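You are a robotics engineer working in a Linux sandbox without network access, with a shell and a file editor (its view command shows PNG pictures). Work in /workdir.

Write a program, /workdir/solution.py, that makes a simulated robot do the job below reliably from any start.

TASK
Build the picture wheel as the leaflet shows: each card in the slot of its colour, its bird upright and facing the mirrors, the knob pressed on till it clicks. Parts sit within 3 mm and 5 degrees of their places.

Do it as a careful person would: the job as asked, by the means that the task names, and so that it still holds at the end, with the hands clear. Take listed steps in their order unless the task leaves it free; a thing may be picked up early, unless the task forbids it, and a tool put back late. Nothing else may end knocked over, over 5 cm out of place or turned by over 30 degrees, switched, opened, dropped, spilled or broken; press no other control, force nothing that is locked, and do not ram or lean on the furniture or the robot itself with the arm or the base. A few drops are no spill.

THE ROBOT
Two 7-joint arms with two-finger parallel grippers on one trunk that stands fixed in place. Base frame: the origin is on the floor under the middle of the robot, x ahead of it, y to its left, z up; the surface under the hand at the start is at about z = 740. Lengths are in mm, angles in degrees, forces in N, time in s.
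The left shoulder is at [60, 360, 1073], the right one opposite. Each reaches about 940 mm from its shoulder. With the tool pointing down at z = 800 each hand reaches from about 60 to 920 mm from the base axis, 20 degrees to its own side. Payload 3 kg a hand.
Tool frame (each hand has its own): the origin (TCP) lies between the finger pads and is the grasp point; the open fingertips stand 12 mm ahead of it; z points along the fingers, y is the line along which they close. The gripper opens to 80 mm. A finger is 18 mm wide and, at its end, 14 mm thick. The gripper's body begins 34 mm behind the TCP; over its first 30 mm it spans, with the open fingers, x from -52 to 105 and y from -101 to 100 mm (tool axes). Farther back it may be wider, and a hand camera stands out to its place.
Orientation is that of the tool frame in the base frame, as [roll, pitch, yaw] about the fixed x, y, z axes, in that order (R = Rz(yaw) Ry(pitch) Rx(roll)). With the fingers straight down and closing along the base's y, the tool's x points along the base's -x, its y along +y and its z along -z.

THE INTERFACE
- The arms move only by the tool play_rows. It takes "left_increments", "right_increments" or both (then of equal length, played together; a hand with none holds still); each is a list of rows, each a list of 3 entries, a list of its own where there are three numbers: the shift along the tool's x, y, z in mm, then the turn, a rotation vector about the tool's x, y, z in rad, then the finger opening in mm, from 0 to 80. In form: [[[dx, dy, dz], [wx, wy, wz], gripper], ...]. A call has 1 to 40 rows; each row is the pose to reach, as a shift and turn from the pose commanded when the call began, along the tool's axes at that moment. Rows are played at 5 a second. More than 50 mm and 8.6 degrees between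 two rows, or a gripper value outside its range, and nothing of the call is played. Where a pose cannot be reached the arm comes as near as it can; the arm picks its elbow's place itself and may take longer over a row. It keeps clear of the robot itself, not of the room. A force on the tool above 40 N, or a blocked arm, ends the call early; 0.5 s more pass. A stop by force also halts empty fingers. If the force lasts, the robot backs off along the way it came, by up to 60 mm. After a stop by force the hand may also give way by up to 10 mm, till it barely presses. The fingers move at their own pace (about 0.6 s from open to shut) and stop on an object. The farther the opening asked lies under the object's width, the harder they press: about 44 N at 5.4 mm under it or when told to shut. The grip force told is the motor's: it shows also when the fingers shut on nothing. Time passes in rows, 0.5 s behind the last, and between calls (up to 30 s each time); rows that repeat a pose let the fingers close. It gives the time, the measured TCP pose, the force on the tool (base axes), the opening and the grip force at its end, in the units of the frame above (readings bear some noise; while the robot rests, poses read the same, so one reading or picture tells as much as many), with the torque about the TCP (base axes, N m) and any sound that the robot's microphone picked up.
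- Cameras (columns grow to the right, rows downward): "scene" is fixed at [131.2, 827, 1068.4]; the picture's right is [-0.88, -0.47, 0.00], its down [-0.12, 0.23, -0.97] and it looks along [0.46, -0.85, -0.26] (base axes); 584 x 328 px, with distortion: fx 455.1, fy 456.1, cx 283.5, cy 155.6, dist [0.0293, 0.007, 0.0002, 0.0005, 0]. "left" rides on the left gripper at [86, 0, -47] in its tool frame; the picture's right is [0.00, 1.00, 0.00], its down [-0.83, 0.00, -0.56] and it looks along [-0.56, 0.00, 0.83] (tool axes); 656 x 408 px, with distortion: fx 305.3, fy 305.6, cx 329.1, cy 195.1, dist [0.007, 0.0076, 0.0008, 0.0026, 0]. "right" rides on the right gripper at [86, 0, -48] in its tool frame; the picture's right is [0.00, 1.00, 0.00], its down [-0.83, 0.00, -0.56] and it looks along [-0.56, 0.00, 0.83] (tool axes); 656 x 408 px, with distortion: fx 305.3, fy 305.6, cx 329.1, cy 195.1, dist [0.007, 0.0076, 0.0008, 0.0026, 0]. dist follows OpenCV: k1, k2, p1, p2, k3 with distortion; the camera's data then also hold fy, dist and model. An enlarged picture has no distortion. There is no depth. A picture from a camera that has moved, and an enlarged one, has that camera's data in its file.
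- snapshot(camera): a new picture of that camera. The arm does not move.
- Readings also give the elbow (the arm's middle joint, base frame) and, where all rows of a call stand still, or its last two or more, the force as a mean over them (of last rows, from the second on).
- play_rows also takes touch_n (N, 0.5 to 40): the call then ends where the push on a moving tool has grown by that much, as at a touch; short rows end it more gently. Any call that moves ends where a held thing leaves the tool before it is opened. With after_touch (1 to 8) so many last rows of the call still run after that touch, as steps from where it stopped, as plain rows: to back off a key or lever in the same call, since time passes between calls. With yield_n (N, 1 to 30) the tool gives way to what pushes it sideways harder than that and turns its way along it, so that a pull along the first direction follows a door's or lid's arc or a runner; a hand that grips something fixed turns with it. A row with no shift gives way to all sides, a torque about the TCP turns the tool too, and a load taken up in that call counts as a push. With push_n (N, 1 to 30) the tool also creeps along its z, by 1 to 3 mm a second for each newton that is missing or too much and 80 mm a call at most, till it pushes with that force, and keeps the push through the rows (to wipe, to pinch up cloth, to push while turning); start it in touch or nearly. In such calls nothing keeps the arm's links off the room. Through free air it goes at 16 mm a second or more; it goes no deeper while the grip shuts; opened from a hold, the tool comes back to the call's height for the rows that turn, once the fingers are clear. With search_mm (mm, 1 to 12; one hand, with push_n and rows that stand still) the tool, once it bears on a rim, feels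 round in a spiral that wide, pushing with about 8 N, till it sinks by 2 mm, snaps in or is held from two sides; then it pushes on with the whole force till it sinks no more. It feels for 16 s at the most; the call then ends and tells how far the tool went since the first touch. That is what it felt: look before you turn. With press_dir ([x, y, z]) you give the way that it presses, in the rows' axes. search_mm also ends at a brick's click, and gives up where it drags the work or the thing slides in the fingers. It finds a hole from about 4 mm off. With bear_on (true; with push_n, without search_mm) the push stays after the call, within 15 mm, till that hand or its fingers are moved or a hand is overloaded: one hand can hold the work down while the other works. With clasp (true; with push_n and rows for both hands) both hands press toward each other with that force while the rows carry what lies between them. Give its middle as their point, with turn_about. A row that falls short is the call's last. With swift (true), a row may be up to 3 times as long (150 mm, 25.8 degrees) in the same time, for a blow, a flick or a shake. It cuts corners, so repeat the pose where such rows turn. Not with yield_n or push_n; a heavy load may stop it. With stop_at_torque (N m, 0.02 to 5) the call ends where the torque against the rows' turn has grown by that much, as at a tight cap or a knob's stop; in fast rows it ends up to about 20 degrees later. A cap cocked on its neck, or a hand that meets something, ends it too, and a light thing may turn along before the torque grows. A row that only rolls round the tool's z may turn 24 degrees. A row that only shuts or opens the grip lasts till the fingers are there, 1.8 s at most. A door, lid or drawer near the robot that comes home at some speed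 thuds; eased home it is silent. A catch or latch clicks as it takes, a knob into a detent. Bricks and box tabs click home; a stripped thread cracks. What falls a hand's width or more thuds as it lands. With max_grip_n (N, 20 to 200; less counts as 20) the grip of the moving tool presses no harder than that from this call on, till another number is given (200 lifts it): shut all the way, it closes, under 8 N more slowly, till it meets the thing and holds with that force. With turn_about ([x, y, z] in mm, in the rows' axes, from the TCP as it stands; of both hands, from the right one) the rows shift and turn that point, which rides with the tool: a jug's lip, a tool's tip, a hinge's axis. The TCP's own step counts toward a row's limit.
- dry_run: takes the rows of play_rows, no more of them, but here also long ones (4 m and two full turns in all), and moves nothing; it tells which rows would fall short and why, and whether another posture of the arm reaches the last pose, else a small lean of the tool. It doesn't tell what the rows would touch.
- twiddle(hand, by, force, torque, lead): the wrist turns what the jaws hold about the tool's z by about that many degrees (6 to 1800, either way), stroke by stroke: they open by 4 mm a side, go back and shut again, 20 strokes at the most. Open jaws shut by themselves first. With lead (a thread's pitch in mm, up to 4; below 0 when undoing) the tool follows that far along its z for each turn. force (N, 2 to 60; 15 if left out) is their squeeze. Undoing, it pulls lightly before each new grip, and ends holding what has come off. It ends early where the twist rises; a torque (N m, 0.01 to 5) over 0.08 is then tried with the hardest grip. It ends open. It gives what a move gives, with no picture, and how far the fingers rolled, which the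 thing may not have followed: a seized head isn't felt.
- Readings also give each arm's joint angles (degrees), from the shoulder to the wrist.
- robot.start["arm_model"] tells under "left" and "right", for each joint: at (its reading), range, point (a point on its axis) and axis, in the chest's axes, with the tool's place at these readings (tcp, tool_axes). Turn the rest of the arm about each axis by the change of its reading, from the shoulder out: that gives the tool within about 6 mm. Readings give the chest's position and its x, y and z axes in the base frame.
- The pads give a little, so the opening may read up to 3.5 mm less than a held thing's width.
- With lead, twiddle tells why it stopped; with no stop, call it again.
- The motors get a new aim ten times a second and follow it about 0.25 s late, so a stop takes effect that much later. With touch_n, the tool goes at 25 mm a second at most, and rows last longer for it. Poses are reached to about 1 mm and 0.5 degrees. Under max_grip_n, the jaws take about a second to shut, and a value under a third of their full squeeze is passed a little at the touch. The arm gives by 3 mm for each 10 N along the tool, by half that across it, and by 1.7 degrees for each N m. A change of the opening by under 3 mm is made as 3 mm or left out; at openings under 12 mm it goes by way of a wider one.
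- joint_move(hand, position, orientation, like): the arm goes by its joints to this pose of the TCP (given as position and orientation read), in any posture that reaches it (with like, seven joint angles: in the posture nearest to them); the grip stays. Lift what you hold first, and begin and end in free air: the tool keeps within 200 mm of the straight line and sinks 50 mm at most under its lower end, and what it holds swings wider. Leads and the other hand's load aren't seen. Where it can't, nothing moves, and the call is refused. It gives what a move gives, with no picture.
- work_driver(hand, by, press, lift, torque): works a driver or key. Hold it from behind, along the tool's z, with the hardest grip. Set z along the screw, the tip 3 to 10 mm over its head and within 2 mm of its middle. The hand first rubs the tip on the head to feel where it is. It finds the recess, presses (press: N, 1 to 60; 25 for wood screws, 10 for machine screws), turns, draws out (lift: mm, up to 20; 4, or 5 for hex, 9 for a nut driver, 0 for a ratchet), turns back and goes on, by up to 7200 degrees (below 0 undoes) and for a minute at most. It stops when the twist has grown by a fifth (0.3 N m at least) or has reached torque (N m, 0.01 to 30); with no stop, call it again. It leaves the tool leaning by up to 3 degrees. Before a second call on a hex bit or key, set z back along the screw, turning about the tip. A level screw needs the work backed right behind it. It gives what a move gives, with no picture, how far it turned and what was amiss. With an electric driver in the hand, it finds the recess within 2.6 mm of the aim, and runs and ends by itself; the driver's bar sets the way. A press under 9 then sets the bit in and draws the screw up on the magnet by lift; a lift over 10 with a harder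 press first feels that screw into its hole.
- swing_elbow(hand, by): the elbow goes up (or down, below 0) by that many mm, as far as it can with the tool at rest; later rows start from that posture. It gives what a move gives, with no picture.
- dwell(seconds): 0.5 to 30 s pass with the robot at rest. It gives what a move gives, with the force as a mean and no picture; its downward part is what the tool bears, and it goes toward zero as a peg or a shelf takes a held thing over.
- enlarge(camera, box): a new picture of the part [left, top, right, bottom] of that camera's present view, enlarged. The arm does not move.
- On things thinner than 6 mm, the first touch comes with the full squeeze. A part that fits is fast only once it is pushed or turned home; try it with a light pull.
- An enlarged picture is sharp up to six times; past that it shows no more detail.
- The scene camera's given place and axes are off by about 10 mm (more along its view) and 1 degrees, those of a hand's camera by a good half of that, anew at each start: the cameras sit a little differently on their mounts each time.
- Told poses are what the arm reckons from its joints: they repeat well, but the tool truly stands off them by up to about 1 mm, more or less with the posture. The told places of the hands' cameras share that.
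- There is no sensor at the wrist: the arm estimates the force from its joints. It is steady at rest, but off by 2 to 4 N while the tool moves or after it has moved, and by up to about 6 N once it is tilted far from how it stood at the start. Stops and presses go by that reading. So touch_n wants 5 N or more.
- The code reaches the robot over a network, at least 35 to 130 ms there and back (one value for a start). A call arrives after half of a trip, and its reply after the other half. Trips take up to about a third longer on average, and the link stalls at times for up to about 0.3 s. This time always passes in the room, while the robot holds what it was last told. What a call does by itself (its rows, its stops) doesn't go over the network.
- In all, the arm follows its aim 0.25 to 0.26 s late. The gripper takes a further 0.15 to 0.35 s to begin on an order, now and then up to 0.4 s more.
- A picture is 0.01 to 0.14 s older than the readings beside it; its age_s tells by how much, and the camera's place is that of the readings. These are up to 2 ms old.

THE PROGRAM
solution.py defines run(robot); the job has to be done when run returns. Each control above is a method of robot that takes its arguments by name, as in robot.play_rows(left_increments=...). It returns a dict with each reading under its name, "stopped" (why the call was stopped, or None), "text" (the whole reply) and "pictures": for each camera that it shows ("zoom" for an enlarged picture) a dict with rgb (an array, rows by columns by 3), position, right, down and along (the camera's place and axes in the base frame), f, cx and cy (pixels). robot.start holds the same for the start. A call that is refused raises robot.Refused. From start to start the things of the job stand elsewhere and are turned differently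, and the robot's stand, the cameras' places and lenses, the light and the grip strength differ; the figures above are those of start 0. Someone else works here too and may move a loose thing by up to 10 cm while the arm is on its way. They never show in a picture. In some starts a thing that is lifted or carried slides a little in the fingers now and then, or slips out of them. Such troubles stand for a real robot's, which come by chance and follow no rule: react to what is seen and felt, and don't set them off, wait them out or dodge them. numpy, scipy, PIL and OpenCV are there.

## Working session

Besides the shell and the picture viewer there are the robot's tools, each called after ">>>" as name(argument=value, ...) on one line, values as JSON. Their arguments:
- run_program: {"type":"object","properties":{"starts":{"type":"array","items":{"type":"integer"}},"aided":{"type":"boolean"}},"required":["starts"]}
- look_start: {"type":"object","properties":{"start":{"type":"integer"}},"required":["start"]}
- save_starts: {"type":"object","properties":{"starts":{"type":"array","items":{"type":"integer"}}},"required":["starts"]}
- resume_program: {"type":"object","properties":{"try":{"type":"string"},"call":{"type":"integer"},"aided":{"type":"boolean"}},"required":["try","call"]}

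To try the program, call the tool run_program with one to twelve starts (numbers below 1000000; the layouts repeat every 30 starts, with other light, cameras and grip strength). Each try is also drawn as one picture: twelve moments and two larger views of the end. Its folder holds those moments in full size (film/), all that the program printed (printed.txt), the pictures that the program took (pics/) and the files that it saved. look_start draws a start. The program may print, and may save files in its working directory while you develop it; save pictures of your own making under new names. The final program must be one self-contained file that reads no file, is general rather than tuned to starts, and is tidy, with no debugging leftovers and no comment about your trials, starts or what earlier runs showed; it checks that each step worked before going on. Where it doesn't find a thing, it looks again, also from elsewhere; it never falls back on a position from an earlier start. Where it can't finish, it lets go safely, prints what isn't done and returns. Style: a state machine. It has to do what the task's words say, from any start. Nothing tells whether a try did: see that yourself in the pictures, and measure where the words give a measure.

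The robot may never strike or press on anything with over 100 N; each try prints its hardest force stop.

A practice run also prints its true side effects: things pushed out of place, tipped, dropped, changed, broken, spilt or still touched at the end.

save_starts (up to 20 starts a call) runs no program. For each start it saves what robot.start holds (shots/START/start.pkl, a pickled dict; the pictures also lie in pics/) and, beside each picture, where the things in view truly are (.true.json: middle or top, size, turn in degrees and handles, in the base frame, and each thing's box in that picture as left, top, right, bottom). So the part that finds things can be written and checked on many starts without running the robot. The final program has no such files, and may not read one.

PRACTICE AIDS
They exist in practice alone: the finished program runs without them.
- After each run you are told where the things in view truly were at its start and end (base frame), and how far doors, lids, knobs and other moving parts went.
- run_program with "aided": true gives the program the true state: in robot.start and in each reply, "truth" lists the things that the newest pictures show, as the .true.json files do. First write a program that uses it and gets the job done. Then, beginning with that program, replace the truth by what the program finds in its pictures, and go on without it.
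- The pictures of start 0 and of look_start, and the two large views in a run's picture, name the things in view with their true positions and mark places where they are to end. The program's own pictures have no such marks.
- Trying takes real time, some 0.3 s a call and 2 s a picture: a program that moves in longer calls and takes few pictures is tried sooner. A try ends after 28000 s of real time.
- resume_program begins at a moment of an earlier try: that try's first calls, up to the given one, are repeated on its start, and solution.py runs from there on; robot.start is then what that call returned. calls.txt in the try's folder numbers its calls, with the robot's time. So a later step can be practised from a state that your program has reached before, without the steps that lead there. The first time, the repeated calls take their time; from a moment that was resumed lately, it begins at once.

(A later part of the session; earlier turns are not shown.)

```bash
cd /workdir; mkdir -p dev tmp; cat > dev/layouts.py <<'E'
import json,pickle,glob
for s in range(30):
    T={}
    for c in ['scene','left','right']:
        for t in json.load(open(f'shots/{s}/pics/000_{c}.true.json'))['things']:
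            T.setdefault(t['name'],t)
    st=pickle.load(open(f'shots/{s}/start.pkl','rb'))
    print(s,'L',st['left_position'],'R',st['right_position'],'scene',st['pictures']['scene']['position'], len(T))
    for n,t in T.items():
        if 'bird card' in n and 'board' not in n: continue
        print('    ',n,t['centre'],t['size'],t['yaw'],t['tilt'],t['foot_top_z'])
    print('    ',[(n.split()[0],t['centre'][:2],t['yaw'],t['tilt']) for n,t in T.items() if 'bird card' in n and 'board' not in n])
E
python3 dev/layouts.py; python3 -c "
import cv2,scipy,numpy;print(cv2.__version__,scipy.__version__,numpy.__version__)"; python3 -c "import matplotlib" ; python3 -c "import torch"; which gcc g++
```

```text
0 L [521.8, 135.4, 1035.8] R [437.4, -363.1, 1079.6] scene [ 131.2  827.  1068.4] 15
     walnut wheel foot [531.0, 58.0, 799.0] [120.0, 120.0, 119.0] 46.0 0 [740.0, 859.0]
     brass bearing [464.0, 347.0, 753.0] [28.0, 28.0, 10.0] -64.0 0 [748.0, 758.0]
     slotted platter [625.0, 348.0, 762.0] [170.0, 170.0, 28.0] -46.0 0 [748.0, 776.0]
     mirror drum [623.0, -138.0, 779.0] [68.0, 68.0, 62.0] -11.0 0 [748.0, 810.0]
     ball knob [389.0, -161.0, 751.0] [24.0, 24.0, 23.0] 48.0 78 [735.0, 768.0]
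     platter board [590.0, 349.0, 750.0] [200.0, 260.0, 20.0] -91.0 0 [740.0, 760.0]
     bird card board [578.0, -181.0, 748.0] [220.0, 260.0, 17.0] -84.0 0 [740.0, 757.0]
     [('red', [551.0, -157.0], -84.0, 0), ('orange', [487.0, -218.0], -84.0, 0), ('yellow', [562.0, -264.0], -84.0, 0), ('green', [476.0, -110.0], -84.0, 0), ('teal', [492.0, -271.0], -84.0, 0), ('blue', [556.0, -211.0], -84.0, 0), ('purple', [481.0, -164.0], -84.0, 0), ('pink', [545.0, -103.0], -84.0, 0)]
1 L [560.6, 42.6, 1064.4] R [549.6, -428.9, 1042.7] scene [ 211.  1068.7 1392.5] 15
     walnut wheel foot [632.0, 30.0, 799.0] [120.0, 120.0, 119.0] 137.0 0 [740.0, 859.0]
     brass bearing [506.0, 381.0, 753.0] [28.0, 28.0, 10.0] 83.0 0 [748.0, 758.0]
     slotted platter [644.0, 289.0, 762.0] [170.0, 170.0, 28.0] -55.0 0 [748.0, 776.0]
     mirror drum [698.0, -277.0, 779.0] [68.0, 68.0, 62.0] 170.0 0 [748.0, 810.0]
     ball knob [633.0, -333.0, 759.0] [24.0, 24.0, 23.0] -125.0 0 [748.0, 771.0]
     bird card board [599.0, -279.0, 748.0] [220.0, 260.0, 17.0] -98.0 0 [740.0, 757.0]
     platter board [610.0, 294.0, 750.0] [200.0, 260.0, 20.0] -100.0 0 [740.0, 760.0]
     [('red', [578.0, -249.0], -98.0, 0), ('orange', [501.0, -293.0], -98.0, 0), ('yellow', [563.0, -356.0], -98.0, 0), ('green', [516.0, -186.0], -98.0, 0), ('teal', [493.0, -346.0], -98.0, 0), ('blue', [570.0, -303.0], -98.0, 0), ('purple', [508.0, -239.0], -98.0, 0), ('pink', [585.0, -196.0], -98.0, 0)]
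2 L [478.5, 76.5, 1038.4] R [554.2, -414.8, 1032.0] scene [ 266.3  853.7 1118.6] 15
     walnut wheel foot [454.0, 73.0, 799.0] [120.0, 120.0, 119.0] 107.0 0 [740.0, 859.0]
     brass bearing [451.0, 318.0, 753.0] [28.0, 28.0, 10.0] -44.0 0 [748.0, 758.0]
     slotted platter [615.0, 326.0, 762.0] [170.0, 170.0, 28.0] -47.0 0 [748.0, 776.0]
     mirror drum [694.0, -70.0, 775.0] [68.0, 68.0, 62.0] -140.0 7 [738.0, 812.0]
     ball knob [717.0, -301.0, 759.0] [24.0, 24.0, 23.0] -5.0 0 [748.0, 771.0]
     bird card board [591.0, -213.0, 748.0] [220.0, 260.0, 17.0] -91.0 0 [740.0, 757.0]
     platter board [580.0, 327.0, 750.0] [200.0, 260.0, 20.0] -92.0 0 [740.0, 760.0]
     [('red', [567.0, -186.0], -91.0, 0), ('orange', [496.0, -239.0], -91.0, 0), ('yellow', [565.0, -294.0], -91.0, 0), ('green', [497.0, -131.0], -91.0, 0), ('teal', [495.0, -293.0], -91.0, 0), ('blue', [566.0, -240.0], -91.0, 0), ('purple', [497.0, -185.0], -91.0, 0), ('pink', [567.0, -132.0], -91.0, 0)]
3 L [404.6, 66.1, 1065.4] R [448.0, -405.8, 1015.2] scene [ 224.1  860.9 1136.5] 15
     walnut wheel foot [485.0, 90.0, 799.0] [120.0, 120.0, 119.0] -63.0 0 [740.0, 859.0]
     brass bearing [485.0, 319.0, 753.0] [28.0, 28.0, 10.0] -91.0 0 [748.0, 758.0]
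     slotted platter [620.0, 316.0, 762.0] [170.0, 170.0, 28.0] -46.0 0 [748.0, 776.0]
     mirror drum [651.0, -201.0, 779.0] [68.0, 68.0, 62.0] -151.0 0 [748.0, 810.0]
     ball knob [705.0, -382.0, 751.0] [24.0, 24.0, 23.0] -104.0 117 [733.0, 770.0]
     bird card board [587.0, -216.0, 748.0] [220.0, 260.0, 17.0] -89.0 0 [740.0, 757.0]
     platter board [585.0, 317.0, 750.0] [200.0, 260.0, 20.0] -91.0 0 [740.0, 760.0]
     [('red', [562.0, -189.0], -89.0, 0), ('orange', [493.0, -245.0], -89.0, 0), ('yellow', [564.0, -297.0], -89.0, 0), ('green', [491.0, -137.0], -89.0, 0), ('teal', [494.0, -299.0], -89.0, 0), ('blue', [563.0, -243.0], -89.0, 0), ('purple', [492.0, -191.0], -89.0, 0), ('pink', [561.0, -135.0], -89.0, 0)]
4 L [582.0, -17.1, 1067.0] R [446.1, -462.9, 1052.2] scene [ 298.3  830.4 1255.8] 15
     walnut wheel foot [372.0, -8.0, 799.0] [120.0, 120.0, 119.0] 78.0 0 [740.0, 859.0]
     brass bearing [386.0, 336.0, 753.0] [28.0, 28.0, 10.0] -100.0 0 [748.0, 758.0]
     slotted platter [519.0, 312.0, 762.0] [170.0, 170.0, 28.0] -55.0 0 [748.0, 776.0]
     mirror drum [549.0, -187.0, 779.0] [68.0, 68.0, 62.0] -42.0 0 [748.0, 810.0]
     ball knob [640.0, -293.0, 751.0] [24.0, 24.0, 23.0] -91.0 157 [735.0, 768.0]
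     picture wheel leaflet [830.0, 159.0, 873.0] [420.0, 193.0, 265.0] -100.0 0 [740.0, 1005.0]
     bird card board [480.0, -210.0, 748.0] [220.0, 260.0, 17.0] -90.0 0 [740.0, 757.0]
     [('red', [455.0, -183.0], -90.0, 0), ('orange', [385.0, -237.0], -90.0, 0), ('yellow', [455.0, -291.0], -90.0, 0), ('green', [385.0, -129.0], -90.0, 0), ('teal', [385.0, -291.0], -90.0, 0), ('blue', [455.0, -237.0], -90.0, 0), ('purple', [385.0, -183.0], -90.0, 0), ('pink', [455.0, -129.0], -90.0, 0)]
5 L [481.2, 62.4, 1020.9] R [473.6, -388.1, 993.2] scene [ 181.1  829.9 1132.5] 15
     walnut wheel foot [518.0, 30.0, 799.0] [120.0, 120.0, 119.0] -124.0 0 [740.0, 859.0]
     brass bearing [419.0, 358.0, 753.0] [28.0, 28.0, 10.0] -105.0 0 [748.0, 758.0]
     slotted platter [549.0, 322.0, 762.0] [170.0, 170.0, 28.0] -60.0 0 [748.0, 776.0]
     mirror drum [551.0, -103.0, 779.0] [68.0, 68.0, 62.0] 1.0 0 [748.0, 810.0]
     ball knob [584.0, -326.0, 751.0] [24.0, 24.0, 23.0] 90.0 0 [740.0, 763.0]
     bird card board [520.0, -204.0, 748.0] [220.0, 260.0, 17.0] -89.0 0 [740.0, 757.0]
     platter board [516.0, 332.0, 750.0] [200.0, 260.0, 20.0] -105.0 0 [740.0, 760.0]
     [('red', [495.0, -178.0], -89.0, 0), ('orange', [426.0, -233.0], -89.0, 0), ('yellow', [497.0, -286.0], -89.0, 0), ('green', [424.0, -125.0], -89.0, 0), ('teal', [427.0, -287.0], -89.0, 0), ('blue', [496.0, -232.0], -89.0, 0), ('purple', [425.0, -179.0], -89.0, 0), ('pink', [494.0, -124.0], -89.0, 0)]
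6 L [668.0, 42.2, 1002.9] R [507.7, -441.2, 1089.4] scene [ 204.3 -804.3 1162.8] 16
     walnut wheel foot [604.0, -21.0, 799.0] [120.0, 120.0, 119.0] 2.0 0 [740.0, 859.0]
     brass bearing [459.0, 214.0, 753.0] [28.0, 28.0, 10.0] -120.0 0 [748.0, 758.0]
     slotted platter [623.0, 213.0, 762.0] [170.0, 170.0, 28.0] -43.0 0 [748.0, 776.0]
     mirror drum [681.0, -288.0, 779.0] [68.0, 68.0, 62.0] 18.0 0 [748.0, 810.0]
     ball knob [702.0, -375.0, 759.0] [24.0, 24.0, 23.0] 30.0 0 [748.0, 771.0]
     platter board [588.0, 211.0, 750.0] [200.0, 260.0, 20.0] -88.0 0 [740.0, 760.0]
     picture wheel leaflet [932.0, -19.0, 873.0] [420.0, 193.0, 265.0] -85.0 0 [740.0, 1005.0]
     bird card board [572.0, -283.0, 748.0] [220.0, 260.0, 17.0] -82.0 0 [740.0, 757.0]
     [('red', [544.0, -260.0], -82.0, 0), ('orange', [482.0, -323.0], -82.0, 0), ('yellow', [558.0, -367.0], -82.0, 0), ('green', [467.0, -216.0], -82.0, 0), ('teal', [489.0, -376.0], -82.0, 0), ('blue', [551.0, -313.0], -82.0, 0), ('purple', [474.0, -269.0], -82.0, 0), ('pink', [536.0, -206.0], -82.0, 0)]
7 L [408.6, 39.7, 1082.8] R [431.7, -279.7, 1016.1] scene [   45.9 -1086.8  1235.4] 14
     walnut wheel foot [428.0, 14.0, 799.0] [120.0, 120.0, 119.0] -47.0 0 [740.0, 859.0]
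     brass bearing [429.0, 329.0, 753.0] [28.0, 28.0, 10.0] 18.0 0 [748.0, 758.0]
     slotted platter [586.0, 312.0, 762.0] [170.0, 170.0, 28.0] -39.0 0 [748.0, 776.0]
     mirror drum [655.0, -59.0, 771.0] [68.0, 68.0, 62.0] -84.0 0 [740.0, 802.0]
     ball knob [671.0, -320.0, 751.0] [24.0, 24.0, 23.0] 73.0 0 [740.0, 763.0]
     bird card board [530.0, -210.0, 748.0] [220.0, 260.0, 17.0] -90.0 0 [740.0, 757.0]
     [('red', [505.0, -183.0], -90.0, 0), ('orange', [435.0, -237.0], -90.0, 0), ('yellow', [505.0, -291.0], -90.0, 0), ('green', [435.0, -129.0], -90.0, 0), ('teal', [435.0, -291.0], -90.0, 0), ('blue', [505.0, -237.0], -90.0, 0), ('purple', [435.0, -183.0], -90.0, 0), ('pink', [505.0, -129.0], -90.0, 0)]
8 L [479.9, 69.9, 988.0] R [420.1, -308.9, 1042.3] scene [  91.1 -613.4 1102.4] 15
     walnut wheel foot [631.0, 74.0, 799.0] [120.0, 120.0, 119.0] -63.0 0 [740.0, 859.0]
     brass bearing [535.0, 428.0, 753.0] [28.0, 28.0, 10.0] 176.0 0 [748.0, 758.0]
     slotted platter [679.0, 315.0, 762.0] [170.0, 170.0, 28.0] -52.0 0 [748.0, 776.0]
     mirror drum [736.0, -70.0, 775.0] [68.0, 68.0, 62.0] 81.0 8 [740.0, 811.0]
     ball knob [466.0, -206.0, 751.0] [24.0, 24.0, 23.0] -78.0 180 [740.0, 763.0]
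     bird card board [630.0, -210.0, 748.0] [220.0, 260.0, 17.0] -90.0 0 [740.0, 757.0]
     platter board [644.0, 320.0, 750.0] [200.0, 260.0, 20.0] -97.0 0 [740.0, 760.0]
     [('red', [605.0, -183.0], -90.0, 0), ('orange', [535.0, -237.0], -90.0, 0), ('yellow', [605.0, -291.0], -90.0, 0), ('green', [535.0, -129.0], -90.0, 0), ('teal', [535.0, -291.0], -90.0, 0), ('blue', [605.0, -237.0], -90.0, 0), ('purple', [535.0, -183.0], -90.0, 0), ('pink', [605.0, -129.0], -90.0, 0)]
9 L [484.4, 26.4, 1080.6] R [499.8, -369.5, 1071.0] scene [ 159.   826.  1118.6] 16
     walnut wheel foot [372.0, 26.0, 799.0] [120.0, 120.0, 119.0] 91.0 0 [740.0, 859.0]
     brass bearing [361.0, 343.0, 753.0] [28.0, 28.0, 10.0] -44.0 0 [748.0, 758.0]
     slotted platter [531.0, 315.0, 762.0] [170.0, 170.0, 28.0] -32.0 0 [748.0, 776.0]
     mirror drum [606.0, -91.0, 777.0] [68.0, 68.0, 62.0] -154.0 10 [738.0, 815.0]
     ball knob [615.0, -260.0, 759.0] [24.0, 24.0, 23.0] -121.0 0 [748.0, 771.0]
     bird card board [489.0, -214.0, 748.0] [220.0, 260.0, 17.0] -90.0 0 [740.0, 757.0]
     platter board [497.0, 307.0, 750.0] [200.0, 260.0, 20.0] -77.0 0 [740.0, 760.0]
     picture wheel leaflet [852.0, -7.0, 873.0] [420.0, 193.0, 265.0] -87.0 0 [740.0, 1005.0]
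     [('red', [464.0, -187.0], -90.0, 0), ('orange', [394.0, -241.0], -90.0, 0), ('yellow', [464.0, -295.0], -90.0, 0), ('green', [394.0, -133.0], -90.0, 0), ('teal', [394.0, -295.0], -90.0, 0), ('blue', [464.0, -241.0], -90.0, 0), ('purple', [394.0, -187.0], -90.0, 0), ('pink', [464.0, -133.0], -90.0, 0)]
10 L [556.9, 127.5, 1051.9] R [471.2, -424.5, 1063.9] scene [ 232.1  761.9 1289.1] 15
     walnut wheel foot [662.0, 4.0, 799.0] [120.0, 120.0, 119.0] 25.0 0 [740.0, 859.0]
     brass bearing [596.0, 436.0, 753.0] [28.0, 28.0, 10.0] 95.0 0 [748.0, 758.0]
     slotted platter [738.0, 339.0, 762.0] [170.0, 170.0, 28.0] -50.0 0 [748.0, 776.0]
     mirror drum [809.0, -223.0, 779.0] [68.0, 68.0, 62.0] -142.0 0 [748.0, 810.0]
     ball knob [557.0, -292.0, 751.0] [24.0, 24.0, 23.0] -32.0 0 [740.0, 763.0]
     platter board [703.0, 342.0, 750.0] [200.0, 260.0, 20.0] -95.0 0 [740.0, 760.0]
     bird card board [704.0, -208.0, 748.0] [220.0, 260.0, 17.0] -92.0 0 [740.0, 757.0]
     [('red', [680.0, -180.0], -92.0, 0), ('orange', [608.0, -231.0], -92.0, 0), ('yellow', [677.0, -288.0], -92.0, 0), ('green', [612.0, -123.0], -92.0, 0), ('teal', [607.0, -285.0], -92.0, 0), ('blue', [678.0, -234.0], -92.0, 0), ('purple', [610.0, -177.0], -92.0, 0), ('pink', [682.0, -126.0], -92.0, 0)]
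11 L [544.5, 150.2, 1071.9] R [468.1, -292.3, 1092.6] scene [ 447.3 -781.7 1259.9] 15
     walnut wheel foot [501.0, 96.0, 799.0] [120.0, 120.0, 119.0] -97.0 0 [740.0, 859.0]
     brass bearing [458.0, 369.0, 753.0] [28.0, 28.0, 10.0] 31.0 0 [748.0, 758.0]
     slotted platter [625.0, 334.0, 762.0] [170.0, 170.0, 28.0] -42.0 0 [748.0, 776.0]
     mirror drum [693.0, -132.0, 779.0] [68.0, 68.0, 62.0] 45.0 0 [748.0, 810.0]
     ball knob [623.0, -277.0, 759.0] [24.0, 24.0, 23.0] -113.0 0 [748.0, 771.0]
     bird card board [579.0, -227.0, 748.0] [220.0, 260.0, 17.0] -94.0 0 [740.0, 757.0]
     platter board [590.0, 332.0, 750.0] [200.0, 260.0, 20.0] -87.0 0 [740.0, 760.0]
     [('red', [556.0, -198.0], -94.0, 0), ('orange', [482.0, -246.0], -94.0, 0), ('yellow', [548.0, -306.0], -94.0, 0), ('green', [490.0, -139.0], -94.0, 0), ('teal', [478.0, -300.0], -94.0, 0), ('blue', [552.0, -252.0], -94.0, 0), ('purple', [486.0, -193.0], -94.0, 0), ('pink', [560.0, -144.0], -94.0, 0)]
12 L [570.4, 141.2, 987.5] R [471.5, -356.4, 1024.2] scene [ 659.5 -790.7 1246.1] 15
     walnut wheel foot [600.0, 43.0, 799.0] [120.0, 120.0, 119.0] 116.0 0 [740.0, 859.0]
     brass bearing [553.0, 306.0, 753.0] [28.0, 28.0, 10.0] -86.0 0 [748.0, 758.0]
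     slotted platter [687.0, 314.0, 762.0] [170.0, 170.0, 28.0] -42.0 0 [748.0, 776.0]
     mirror drum [775.0, -154.0, 779.0] [68.0, 68.0, 62.0] -110.0 0 [748.0, 810.0]
     ball knob [539.0, -149.0, 759.0] [24.0, 24.0, 23.0] -140.0 0 [748.0, 771.0]
     platter board [652.0, 312.0, 750.0] [200.0, 260.0, 20.0] -87.0 0 [740.0, 760.0]
     bird card board [672.0, -201.0, 748.0] [220.0, 260.0, 17.0] -85.0 0 [740.0, 757.0]
     [('red', [645.0, -177.0], -85.0, 0), ('orange', [580.0, -237.0], -85.0, 0), ('yellow', [655.0, -284.0], -85.0, 0), ('green', [570.0, -129.0], -85.0, 0), ('teal', [585.0, -291.0], -85.0, 0), ('blue', [650.0, -231.0], -85.0, 0), ('purple', [575.0, -183.0], -85.0, 0), ('pink', [640.0, -123.0], -85.0, 0)]
13 L [611.9, 30.9, 1005.0] R [463.1, -399.1, 1066.4] scene [ 287.8 -799.2 1244.9] 16
     walnut wheel foot [514.0, -46.0, 799.0] [120.0, 120.0, 119.0] -90.0 0 [740.0, 859.0]
     brass bearing [530.0, 384.0, 753.0] [28.0, 28.0, 10.0] -38.0 0 [748.0, 758.0]
     slotted platter [682.0, 290.0, 762.0] [170.0, 170.0, 28.0] -52.0 0 [748.0, 776.0]
     mirror drum [651.0, -170.0, 779.0] [68.0, 68.0, 62.0] 100.0 0 [748.0, 810.0]
     ball knob [774.0, -253.0, 751.0] [24.0, 24.0, 23.0] -87.0 0 [740.0, 763.0]
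     platter board [647.0, 294.0, 750.0] [200.0, 260.0, 20.0] -97.0 0 [740.0, 760.0]
     bird card board [620.0, -247.0, 748.0] [220.0, 260.0, 17.0] -92.0 0 [740.0, 757.0]
     picture wheel leaflet [1004.0, 37.0, 873.0] [420.0, 193.0, 265.0] -73.0 0 [740.0, 1005.0]
     [('red', [596.0, -219.0], -92.0, 0), ('orange', [524.0, -271.0], -92.0, 0), ('yellow', [592.0, -327.0], -92.0, 0), ('green', [527.0, -163.0], -92.0, 0), ('teal', [522.0, -325.0], -92.0, 0), ('blue', [594.0, -273.0], -92.0, 0), ('purple', [526.0, -217.0], -92.0, 0), ('pink', [597.0, -165.0], -92.0, 0)]
14 L [523.6, 37.3, 1017.3] R [448.6, -283.8, 1077.8] scene [ 169.  1158.8 1209.4] 15
     walnut wheel foot [566.0, 17.0, 799.0] [120.0, 120.0, 119.0] 173.0 0 [740.0, 859.0]
     brass bearing [586.0, 431.0, 753.0] [28.0, 28.0, 10.0] -78.0 0 [748.0, 758.0]
     slotted platter [733.0, 346.0, 762.0] [170.0, 170.0, 28.0] -49.0 0 [748.0, 776.0]
     mirror drum [797.0, -109.0, 778.0] [68.0, 68.0, 62.0] 110.0 12 [738.0, 818.0]
     ball knob [544.0, -286.0, 751.0] [24.0, 24.0, 23.0] 148.0 0 [740.0, 763.0]
     bird card board [712.0, -223.0, 748.0] [220.0, 260.0, 17.0] -93.0 0 [740.0, 757.0]
     platter board [698.0, 349.0, 750.0] [200.0, 260.0, 20.0] -94.0 0 [740.0, 760.0]
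     [('red', [689.0, -194.0], -93.0, 0), ('orange', [616.0, -245.0], -93.0, 0), ('yellow', [683.0, -302.0], -93.0, 0), ('green', [622.0, -137.0], -93.0, 0), ('teal', [613.0, -299.0], -93.0, 0), ('blue', [686.0, -248.0], -93.0, 0), ('purple', [619.0, -191.0], -93.0, 0), ('pink', [692.0, -141.0], -93.0, 0)]
< truncated lines 138-147 >
... -253.0], -90.0, 0), ('purple', [454.0, -199.0], -90.0, 0), ('pink', [524.0, -145.0], -90.0, 0)]
16 L [531.9, 102.6, 1005.4] R [454.5, -408.4, 1045.3] scene [  74.8 -716.5 1078. ] 15
     walnut wheel foot [485.0, 64.0, 799.0] [120.0, 120.0, 119.0] 156.0 0 [740.0, 859.0]
     brass bearing [453.0, 341.0, 753.0] [28.0, 28.0, 10.0] 114.0 0 [748.0, 758.0]
     slotted platter [608.0, 352.0, 762.0] [170.0, 170.0, 28.0] -36.0 0 [748.0, 776.0]
     mirror drum [673.0, -153.0, 779.0] [68.0, 68.0, 62.0] -42.0 0 [748.0, 810.0]
     ball knob [455.0, -293.0, 759.0] [24.0, 24.0, 23.0] -14.0 0 [748.0, 771.0]
     platter board [573.0, 347.0, 750.0] [200.0, 260.0, 20.0] -81.0 0 [740.0, 760.0]
     bird card board [597.0, -226.0, 748.0] [220.0, 260.0, 17.0] -100.0 0 [740.0, 757.0]
     [('red', [577.0, -195.0], -100.0, 0), ('orange', [499.0, -236.0], -100.0, 0), ('yellow', [558.0, -302.0], -100.0, 0), ('green', [518.0, -130.0], -100.0, 0), ('teal', [489.0, -290.0], -100.0, 0), ('blue', [568.0, -249.0], -100.0, 0), ('purple', [508.0, -183.0], -100.0, 0), ('pink', [586.0, -142.0], -100.0, 0)]
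17 L [479.4, -76.3, 1032.9] R [428.7, -512.3, 1015.0] scene [ 175.2  735.8 1137.3] 16
     walnut wheel foot [514.0, -75.0, 799.0] [120.0, 120.0, 119.0] -170.0 0 [740.0, 859.0]
     brass bearing [412.0, 233.0, 753.0] [28.0, 28.0, 10.0] -72.0 0 [748.0, 758.0]
     slotted platter [575.0, 242.0, 762.0] [170.0, 170.0, 28.0] -47.0 0 [748.0, 776.0]
     mirror drum [650.0, -353.0, 779.0] [68.0, 68.0, 62.0] 90.0 0 [748.0, 810.0]
     ball knob [573.0, -375.0, 759.0] [24.0, 24.0, 23.0] 78.0 0 [748.0, 771.0]
     bird card board [539.0, -324.0, 748.0] [220.0, 260.0, 17.0] -95.0 0 [740.0, 757.0]
     picture wheel leaflet [854.0, -65.0, 873.0] [420.0, 193.0, 265.0] -91.0 0 [740.0, 1005.0]
     platter board [540.0, 243.0, 750.0] [200.0, 260.0, 20.0] -92.0 0 [740.0, 760.0]
     [('red', [517.0, -295.0], -95.0, 0), ('orange', [442.0, -343.0], -95.0, 0), ('yellow', [507.0, -402.0], -95.0, 0), ('green', [452.0, -235.0], -95.0, 0), ('teal', [438.0, -396.0], -95.0, 0), ('blue', [512.0, -349.0], -95.0, 0), ('purple', [447.0, -289.0], -95.0, 0), ('pink', [521.0, -241.0], -95.0, 0)]
18 L [630.4, 109.3, 1011.7] R [539.7, -364.4, 1045.7] scene [ 358.4 1128.4 1295.1] 16
     walnut wheel foot [653.0, 21.0, 799.0] [120.0, 120.0, 119.0] -47.0 0 [740.0, 859.0]
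     brass bearing [521.0, 270.0, 752.0] [28.0, 28.0, 10.0] -50.0 36 [736.0, 768.0]
     slotted platter [690.0, 261.0, 762.0] [170.0, 170.0, 28.0] -44.0 0 [748.0, 776.0]
     mirror drum [731.0, -207.0, 779.0] [68.0, 68.0, 62.0] -152.0 0 [748.0, 810.0]
     ball knob [701.0, -317.0, 759.0] [24.0, 24.0, 23.0] 159.0 0 [748.0, 771.0]
     platter board [655.0, 260.0, 750.0] [200.0, 260.0, 20.0] -89.0 0 [740.0, 760.0]
     bird card board [604.0, -266.0, 748.0] [220.0, 260.0, 17.0] -88.0 0 [740.0, 757.0]
     picture wheel leaflet [965.0, 40.0, 873.0] [420.0, 193.0, 265.0] -100.0 0 [740.0, 1005.0]
     [('red', [578.0, -240.0], -88.0, 0), ('orange', [510.0, -296.0], -88.0, 0), ('yellow', [581.0, -348.0], -88.0, 0), ('green', [507.0, -188.0], -88.0, 0), ('teal', [511.0, -350.0], -88.0, 0), ('blue', [580.0, -294.0], -88.0, 0), ('purple', [508.0, -242.0], -88.0, 0), ('pink', [577.0, -186.0], -88.0, 0)]
19 L [481.8, 55.0, 982.9] R [349.2, -401.6, 1064.6] scene [  96.  1061.7 1113.7] 14
     walnut wheel foot [617.0, -73.0, 799.0] [120.0, 120.0, 119.0] 37.0 0 [740.0, 859.0]
     brass bearing [592.0, 303.0, 753.0] [28.0, 28.0, 10.0] -31.0 0 [748.0, 758.0]
     slotted platter [727.0, 216.0, 762.0] [170.0, 170.0, 28.0] -61.0 0 [748.0, 776.0]
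     mirror drum [809.0, -240.0, 779.0] [68.0, 68.0, 62.0] 70.0 0 [748.0, 810.0]
     ball knob [799.0, -430.0, 752.0] [24.0, 24.0, 23.0] -112.0 8 [739.0, 765.0]
     platter board [694.0, 226.0, 750.0] [200.0, 260.0, 20.0] -106.0 0 [740.0, 760.0]
     [('red', [655.0, -283.0], -90.0, 0), ('orange', [585.0, -337.0], -90.0, 0), ('yellow', [655.0, -391.0], -90.0, 0), ('green', [585.0, -229.0], -90.0, 0), ('teal', [585.0, -391.0], -90.0, 0), ('blue', [655.0, -337.0], -90.0, 0), ('purple', [585.0, -283.0], -90.0, 0), ('pink', [655.0, -229.0], -90.0, 0)]
20 L [632.3, 167.9, 1005.5] R [444.5, -297.6, 1067.8] scene [ 384.2 -785.8 1185.1] 16
     walnut wheel foot [610.0, 85.0, 799.0] [120.0, 120.0, 119.0] 4.0 0 [740.0, 859.0]
     brass bearing [501.0, 319.0, 753.0] [28.0, 28.0, 10.0] 12.0 0 [748.0, 758.0]
     slotted platter [665.0, 320.0, 762.0] [170.0, 170.0, 28.0] -45.0 0 [748.0, 776.0]
     mirror drum [752.0, -67.0, 776.0] [68.0, 68.0, 62.0] 93.0 8 [740.0, 812.0]
     ball knob [519.0, -261.0, 759.0] [24.0, 24.0, 23.0] 149.0 0 [748.0, 771.0]
     platter board [630.0, 320.0, 750.0] [200.0, 260.0, 20.0] -90.0 0 [740.0, 760.0]
     bird card board [653.0, -194.0, 748.0] [220.0, 260.0, 17.0] -95.0 0 [740.0, 757.0]
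     picture wheel leaflet [985.0, 34.0, 873.0] [420.0, 193.0, 265.0] -75.0 0 [740.0, 1005.0]
     [('red', [630.0, -165.0], -95.0, 0), ('orange', [556.0, -212.0], -95.0, 0), ('yellow', [620.0, -273.0], -95.0, 0), ('green', [565.0, -105.0], -95.0, 0), ('teal', [551.0, -266.0], -95.0, 0), ('blue', [625.0, -219.0], -95.0, 0), ('purple', [560.0, -159.0], -95.0, 0), ('pink', [635.0, -111.0], -95.0, 0)]
21 L [503.4, 151.8, 1073.1] R [502.2, -341.3, 1063.1] scene [ 399.6 -867.4 1119.6] 15
     walnut wheel foot [459.0, 71.0, 799.0] [120.0, 120.0, 119.0] 84.0 0 [740.0, 859.0]
     brass bearing [412.0, 390.0, 753.0] [28.0, 28.0, 10.0] 73.0 0 [748.0, 758.0]
     slotted platter [583.0, 336.0, 762.0] [170.0, 170.0, 28.0] -33.0 0 [748.0, 776.0]
     mirror drum [579.0, -115.0, 779.0] [68.0, 68.0, 62.0] 166.0 0 [748.0, 810.0]
     ball knob [674.0, -145.0, 751.0] [24.0, 24.0, 23.0] -129.0 0 [740.0, 763.0]
     bird card board [521.0, -219.0, 748.0] [220.0, 260.0, 17.0] -91.0 0 [740.0, 757.0]
     platter board [549.0, 329.0, 750.0] [200.0, 260.0, 20.0] -78.0 0 [740.0, 760.0]
     [('red', [497.0, -191.0], -91.0, 0), ('orange', [426.0, -244.0], -91.0, 0), ('yellow', [494.0, -299.0], -91.0, 0), ('green', [428.0, -136.0], -91.0, 0), ('teal', [424.0, -298.0], -91.0, 0), ('blue', [496.0, -245.0], -91.0, 0), ('purple', [427.0, -190.0], -91.0, 0), ('pink', [498.0, -137.0], -91.0, 0)]
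22 L [407.4, 53.8, 1084.4] R [456.3, -470.3, 1057.5] scene [ 482.2 1073.9 1400.7] 15
     walnut wheel foot [579.0, -29.0, 799.0] [120.0, 120.0, 119.0] -31.0 0 [740.0, 859.0]
     brass bearing [523.0, 278.0, 753.0] [28.0, 28.0, 10.0] -95.0 0 [748.0, 758.0]
     slotted platter [673.0, 217.0, 762.0] [170.0, 170.0, 28.0] -54.0 0 [748.0, 776.0]
     mirror drum [738.0, -145.0, 771.0] [68.0, 68.0, 62.0] 96.0 0 [740.0, 802.0]
     ball knob [572.0, -368.0, 759.0] [24.0, 24.0, 23.0] 100.0 0 [748.0, 771.0]
     bird card board [639.0, -320.0, 748.0] [220.0, 260.0, 17.0] -95.0 0 [740.0, 757.0]
     platter board [638.0, 222.0, 750.0] [200.0, 260.0, 20.0] -99.0 0 [740.0, 760.0]
     [('red', [616.0, -291.0], -95.0, 0), ('orange', [542.0, -340.0], -95.0, 0), ('yellow', [608.0, -399.0], -95.0, 0), ('green', [551.0, -232.0], -95.0, 0), ('teal', [538.0, -393.0], -95.0, 0), ('blue', [612.0, -345.0], -95.0, 0), ('purple', [547.0, -286.0], -95.0, 0), ('pink', [621.0, -238.0], -95.0, 0)]
23 L [617.4, 11.8, 993.8] R [472.4, -394.0, 1038.7] scene [ 117.4 1229.8 1113.6] 16
     walnut wheel foot [379.0, 49.0, 799.0] [120.0, 120.0, 119.0] -115.0 0 [740.0, 859.0]
     brass bearing [376.0, 344.0, 753.0] [28.0, 28.0, 10.0] -86.0 0 [748.0, 758.0]
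     slotted platter [511.0, 352.0, 762.0] [170.0, 170.0, 28.0] -41.0 0 [748.0, 776.0]
     mirror drum [526.0, -92.0, 777.0] [68.0, 68.0, 62.0] 157.0 10 [739.0, 815.0]
     ball knob [546.0, -265.0, 759.0] [24.0, 24.0, 23.0] -17.0 0 [748.0, 771.0]
     picture wheel leaflet [816.0, 168.0, 873.0] [420.0, 193.0, 265.0] -98.0 0 [740.0, 1005.0]
     bird card board [487.0, -216.0, 748.0] [220.0, 260.0, 17.0] -92.0 0 [740.0, 757.0]
     platter board [476.0, 350.0, 750.0] [200.0, 260.0, 20.0] -86.0 0 [740.0, 760.0]
     [('red', [463.0, -188.0], -92.0, 0), ('orange', [391.0, -239.0], -92.0, 0), ('yellow', [459.0, -295.0], -92.0, 0), ('green', [395.0, -131.0], -92.0, 0), ('teal', [389.0, -293.0], -92.0, 0), ('blue', [461.0, -241.0], -92.0, 0), ('purple', [393.0, -185.0], -92.0, 0), ('pink', [465.0, -134.0], -92.0, 0)]
24 L [574.2, 41.9, 1052.9] R [376.7, -394.7, 1020.1] scene [  94.2  709.7 1285.8] 16
     walnut wheel foot [507.0, -45.0, 799.0] [120.0, 120.0, 119.0] 88.0 0 [740.0, 859.0]
     brass bearing [447.0, 294.0, 753.0] [28.0, 28.0, 10.0] -96.0 0 [748.0, 758.0]
     slotted platter [581.0, 280.0, 762.0] [170.0, 170.0, 28.0] -51.0 0 [748.0, 776.0]
     mirror drum [642.0, -184.0, 779.0] [68.0, 68.0, 62.0] -15.0 0 [748.0, 810.0]
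     ball knob [552.0, -352.0, 759.0] [24.0, 24.0, 23.0] -3.0 0 [748.0, 771.0]
     bird card board [521.0, -265.0, 748.0] [220.0, 260.0, 17.0] -88.0 0 [740.0, 757.0]
     picture wheel leaflet [862.0, 29.0, 873.0] [420.0, 193.0, 265.0] -85.0 0 [740.0, 1005.0]
     platter board [547.0, 284.0, 750.0] [200.0, 260.0, 20.0] -96.0 0 [740.0, 760.0]
     [('red', [495.0, -239.0], -88.0, 0), ('orange', [427.0, -296.0], -88.0, 0), ('yellow', [499.0, -347.0], -88.0, 0), ('green', [423.0, -188.0], -88.0, 0), ('teal', [429.0, -350.0], -88.0, 0), ('blue', [497.0, -293.0], -88.0, 0), ('purple', [425.0, -242.0], -88.0, 0), ('pink', [493.0, -185.0], -88.0, 0)]
25 L [483.3, 43.2, 988.5] R [435.3, -378.0, 997.6] scene [ 154.5  839.2 1088.3] 16
     walnut wheel foot [411.0, 96.0, 799.0] [120.0, 120.0, 119.0] -163.0 0 [740.0, 859.0]
     brass bearing [388.0, 305.0, 753.0] [28.0, 28.0, 10.0] -82.0 0 [748.0, 758.0]
     slotted platter [522.0, 324.0, 762.0] [170.0, 170.0, 28.0] -37.0 0 [748.0, 776.0]
     mirror drum [595.0, -189.0, 779.0] [68.0, 68.0, 62.0] -98.0 0 [748.0, 810.0]
     ball knob [491.0, -318.0, 759.0] [24.0, 24.0, 23.0] 33.0 0 [748.0, 771.0]
     bird card board [491.0, -218.0, 748.0] [220.0, 260.0, 17.0] -98.0 0 [740.0, 757.0]
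     picture wheel leaflet [809.0, 27.0, 873.0] [420.0, 193.0, 265.0] -103.0 0 [740.0, 1005.0]
     platter board [487.0, 319.0, 750.0] [200.0, 260.0, 20.0] -82.0 0 [740.0, 760.0]
     [('red', [470.0, -187.0], -98.0, 0), ('orange', [393.0, -231.0], -98.0, 0), ('yellow', [455.0, -294.0], -98.0, 0), ('green', [408.0, -124.0], -98.0, 0), ('teal', [386.0, -285.0], -98.0, 0), ('blue', [463.0, -241.0], -98.0, 0), ('purple', [401.0, -178.0], -98.0, 0), ('pink', [477.0, -134.0], -98.0, 0)]
26 L [615.8, 39.7, 1076.9] R [405.7, -320.5, 1054.8] scene [ 326.1 1218.6 1215.3] 15
     walnut wheel foot [572.0, 44.0, 799.0] [120.0, 120.0, 119.0] 82.0 0 [740.0, 859.0]
     brass bearing [420.0, 341.0, 753.0] [28.0, 28.0, 10.0] -98.0 0 [748.0, 758.0]
     slotted platter [554.0, 322.0, 762.0] [170.0, 170.0, 28.0] -53.0 0 [748.0, 776.0]
     mirror drum [590.0, -185.0, 779.0] [68.0, 68.0, 62.0] -135.0 0 [748.0, 810.0]
     ball knob [395.0, -342.0, 751.0] [24.0, 24.0, 23.0] -120.0 137 [733.0, 770.0]
     picture wheel leaflet [841.0, 136.0, 873.0] [420.0, 193.0, 265.0] -100.0 0 [740.0, 1005.0]
     bird card board [545.0, -219.0, 748.0] [220.0, 260.0, 17.0] -90.0 0 [740.0, 757.0]
     [('red', [520.0, -192.0], -90.0, 0), ('orange', [450.0, -246.0], -90.0, 0), ('yellow', [520.0, -300.0], -90.0, 0), ('green', [450.0, -138.0], -90.0, 0), ('teal', [450.0, -300.0], -90.0, 0), ('blue', [520.0, -246.0], -90.0, 0), ('purple', [450.0, -192.0], -90.0, 0), ('pink', [520.0, -138.0], -90.0, 0)]
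27 L [581.4, 28.7, 1042.0] R [514.4, -471.2, 1018.4] scene [  90.1 -839.7 1072.8] 15
     walnut wheel foot [440.0, 74.0, 799.0] [120.0, 120.0, 119.0] -63.0 0 [740.0, 859.0]
     brass bearing [476.0, 368.0, 753.0] [28.0, 28.0, 10.0] 91.0 0 [748.0, 758.0]
     slotted platter [598.0, 367.0, 762.0] [170.0, 170.0, 28.0] 84.0 0 [748.0, 776.0]
     mirror drum [582.0, -127.0, 779.0] [68.0, 68.0, 62.0] 155.0 0 [748.0, 810.0]
     ball knob [361.0, -361.0, 751.0] [24.0, 24.0, 23.0] -117.0 157 [734.0, 768.0]
     picture wheel leaflet [852.0, -15.0, 873.0] [420.0, 193.0, 265.0] -90.0 0 [740.0, 1005.0]
     bird card board [454.0, -215.0, 748.0] [220.0, 260.0, 17.0] -91.0 0 [740.0, 757.0]
     [('red', [430.0, -188.0], -91.0, 0), ('orange', [359.0, -241.0], -91.0, 0), ('yellow', [428.0, -296.0], -91.0, 0), ('green', [360.0, -133.0], -91.0, 0), ('teal', [358.0, -295.0], -91.0, 0), ('blue', [429.0, -242.0], -91.0, 0), ('purple', [360.0, -187.0], -91.0, 0), ('pink', [430.0, -134.0], -91.0, 0)]
28 L [482.1, 59.6, 1029.6] R [430.3, -401.7, 1007.0] scene [   70.9 -1142.2  1171. ] 16
     walnut wheel foot [437.0, 39.0, 799.0] [120.0, 120.0, 119.0] 23.0 0 [740.0, 859.0]
     brass bearing [397.0, 344.0, 753.0] [28.0, 28.0, 10.0] -87.0 0 [748.0, 758.0]
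     slotted platter [532.0, 351.0, 762.0] [170.0, 170.0, 28.0] -42.0 0 [748.0, 776.0]
     mirror drum [554.0, -113.0, 779.0] [68.0, 68.0, 62.0] -86.0 0 [748.0, 810.0]
     ball knob [589.0, -329.0, 751.0] [24.0, 24.0, 23.0] 163.0 0 [740.0, 763.0]
     bird card board [490.0, -205.0, 748.0] [220.0, 260.0, 17.0] -91.0 0 [740.0, 757.0]
     picture wheel leaflet [812.0, -50.0, 873.0] [420.0, 193.0, 265.0] -70.0 0 [740.0, 1005.0]
     platter board [497.0, 349.0, 750.0] [200.0, 260.0, 20.0] -87.0 0 [740.0, 760.0]
     [('red', [465.0, -178.0], -91.0, 0), ('orange', [394.0, -231.0], -91.0, 0), ('yellow', [464.0, -286.0], -91.0, 0), ('green', [396.0, -123.0], -91.0, 0), ('teal', [394.0, -285.0], -91.0, 0), ('blue', [464.0, -232.0], -91.0, 0), ('purple', [395.0, -177.0], -91.0, 0), ('pink', [466.0, -124.0], -91.0, 0)]
29 L [408.7, 37.3, 1046.4] R [515.0, -445.9, 1032.2] scene [  258.1 -1219.4  1203.9] 15
     walnut wheel foot [517.0, 66.0, 799.0] [120.0, 120.0, 119.0] 9.0 0 [740.0, 859.0]
     brass bearing [363.0, 305.0, 753.0] [28.0, 28.0, 10.0] -152.0 0 [748.0, 758.0]
     slotted platter [525.0, 317.0, 762.0] [170.0, 170.0, 28.0] -39.0 0 [748.0, 776.0]
     mirror drum [497.0, -97.0, 777.0] [68.0, 68.0, 62.0] 106.0 10 [739.0, 815.0]
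     ball knob [623.0, -202.0, 751.0] [24.0, 24.0, 23.0] -93.0 0 [740.0, 763.0]
     bird card board [450.0, -218.0, 748.0] [220.0, 260.0, 17.0] -94.0 0 [740.0, 757.0]
     platter board [490.0, 314.0, 750.0] [200.0, 260.0, 20.0] -84.0 0 [740.0, 760.0]
     [('red', [426.0, -189.0], -94.0, 0), ('orange', [353.0, -239.0], -94.0, 0), ('yellow', [420.0, -297.0], -94.0, 0), ('green', [360.0, -131.0], -94.0, 0), ('teal', [350.0, -292.0], -94.0, 0), ('blue', [423.0, -243.0], -94.0, 0), ('purple', [357.0, -185.0], -94.0, 0), ('pink', [430.0, -135.0], -94.0, 0)]
4.12.0 1.16.1 2.3.5Traceback (most recent call last):
  File "<string>", line 1, in <module>
    import matplotlib
ModuleNotFoundError: No module named 'matplotlib'
Traceback (most recent call last):
  File "<string>", line 1, in <module>
    import torch
ModuleNotFoundError: No module named 'torch'
which: no gcc in (/usr/local/sbin:/usr/local/bin:/usr/sbin:/usr/bin:/sbin:/bin)
which: no g++ in (/usr/local/sbin:/usr/local/bin:/usr/sbin:/usr/bin:/sbin:/bin)
```

```bash
cd /workdir; python3 -c "
from PIL import Image
W=Image.new('RGB',(584*3,328*4))
for i in range(12):
    W.paste(Image.open(f'shots/{i}/pics/000_scene.png').resize((584,328)),(584*(i%3),328*(i//3)))
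W.save('tmp/scenes.png')
"
```

```text
(no output)
```

View /workdir/tmp/scenes.png

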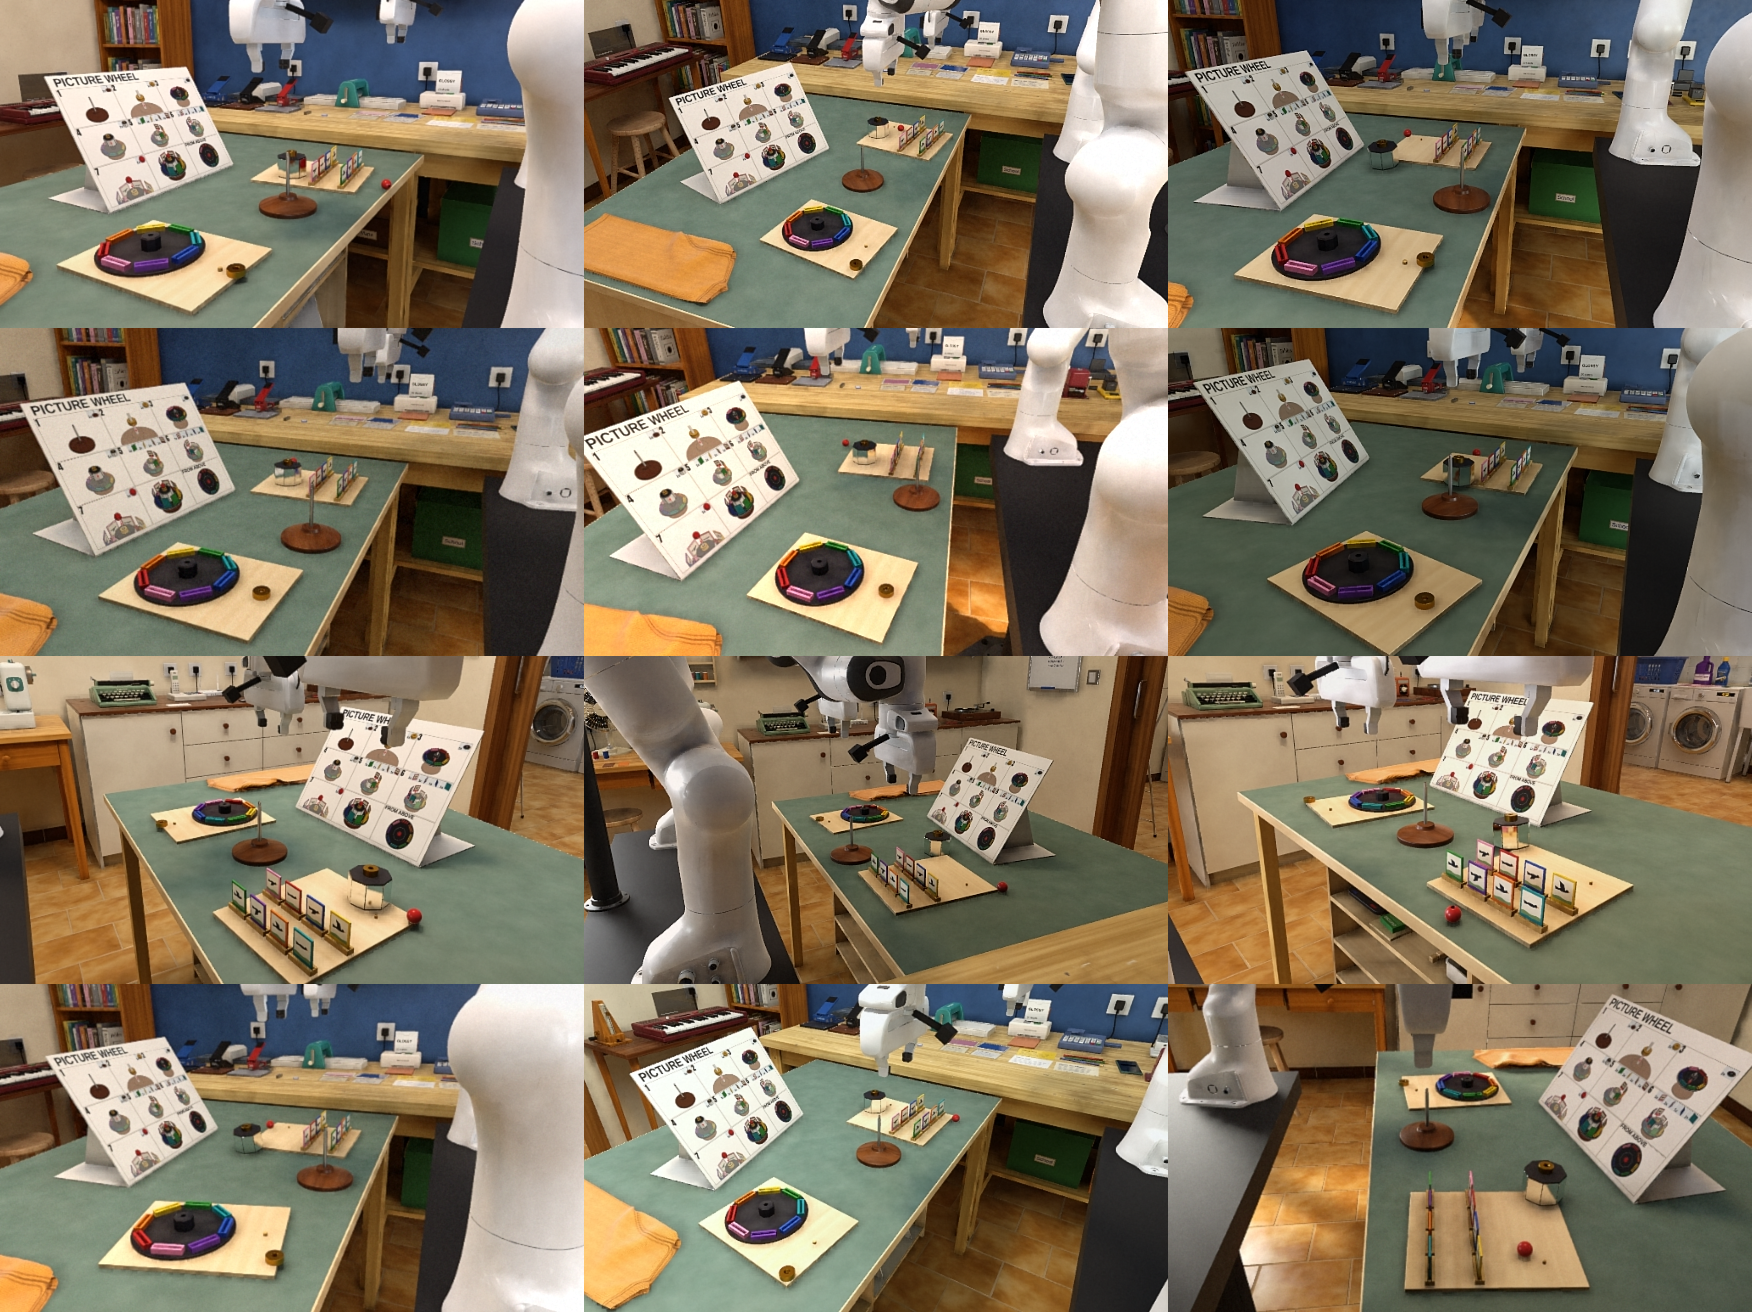

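```bash
cd /workdir; cat > dev/base.py <<'E'
import numpy as np, cv2, json, pickle
from scipy.spatial.transform import Rotation as Rot

def rpy2R(o): return Rot.from_euler('xyz', o, degrees=True).as_matrix()
def R2rpy(R): return Rot.from_matrix(R).as_euler('xyz', degrees=True).tolist()
def down(yaw=0., tilt=0.):
    # yaw: heading of the camera's view; tilt>0 raises the view
    return Rot.from_euler('z', yaw, degrees=True).as_matrix() @ Rot.from_euler('y', -tilt, degrees=True).as_matrix() @ np.diag([-1., 1, -1])

class Bot:
    def __init__(s, robot):
        s.r = robot; s.last = robot.start; s.grip = {'left': 80., 'right': 80.}; s.truth = {}
        s.take(robot.start)
    def take(s, rep):
        if 'left_position' in rep: s.last = rep
        t = rep.get('truth')
        if t:
            for th in (t['things'] if isinstance(t, dict) and 'things' in t else t):
                if isinstance(th, dict): s.truth[th['name']] = th
        return rep
    def pose(s, h): return np.array(s.last[h + '_position']), rpy2R(s.last[h + '_orientation'])
    def move(s, h, p=None, R=None, g=None, v=45., w=8., hold=0, **kw):
        p0, R0 = s.pose(h)
        p = p0 if p is None else np.array(p, float); R = R0 if R is None else R
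        if g is not None: s.grip[h] = g
        d = R0.T @ (p - p0); rv = Rot.from_matrix(R0.T @ R).as_rotvec()
        n = int(max(1, np.ceil(np.linalg.norm(d) / v), np.ceil(np.degrees(np.linalg.norm(rv)) / w)))
        rows = [[(d * k / n).tolist(), (rv * k / n).tolist(), s.grip[h]] for k in range(1, n + 1)]
        rows += [rows[-1]] * hold
        return s.take(s.r.play_rows(**{h + '_increments': rows}, **kw))
    def snap(s, c): return s.take(s.r.snapshot(camera=c))
    def zoom(s, c, box): return s.take(s.r.enlarge(camera=c, box=[int(b) for b in box]))
def project(pic, P):
    d = np.asarray(P, float) - pic['position']
    z = d @ pic['along']
    return np.stack([pic['cx'] + pic['f'] * (d @ pic['right']) / z, pic['cy'] + pic.get('fy', pic['f']) * (d @ pic['down']) / z], -1)
def look_pose(target, dist, yaw, tilt):
    R = down(yaw, tilt)
    cam = np.array(target) - dist * (R @ np.array([-.5625, 0, .8268]))
    return cam - R @ np.array([86, 0, -47.]), R
E
cat > dev/ex1.py <<'E'
def run(robot):
    b = Bot(robot)
    print(robot.start.get('truth'))
    T = dict(b.truth)
    r = b.move('left', [520, 60, 1000], down(0, 35))
    print(r['text'], r.keys(), r['pictures'].keys())
    r = b.snap('left'); print(r['text'], r.keys())
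    b.move('left', [600, 40, 980], down(0, 30))
    b.snap('left')
    for x in range(3):
        for y in range(3):
            r = b.zoom('left', [60 + x * 180, y * 100, 60 + x * 180 + 200, y * 100 + 125])
    print(r['text'], {k: {a: (v if a != 'rgb' else v.shape) for a, v in p.items()} for k, p in r['pictures'].items()})
E
cat dev/base.py dev/ex1.py > solution.py
```

```text
(no output)
```

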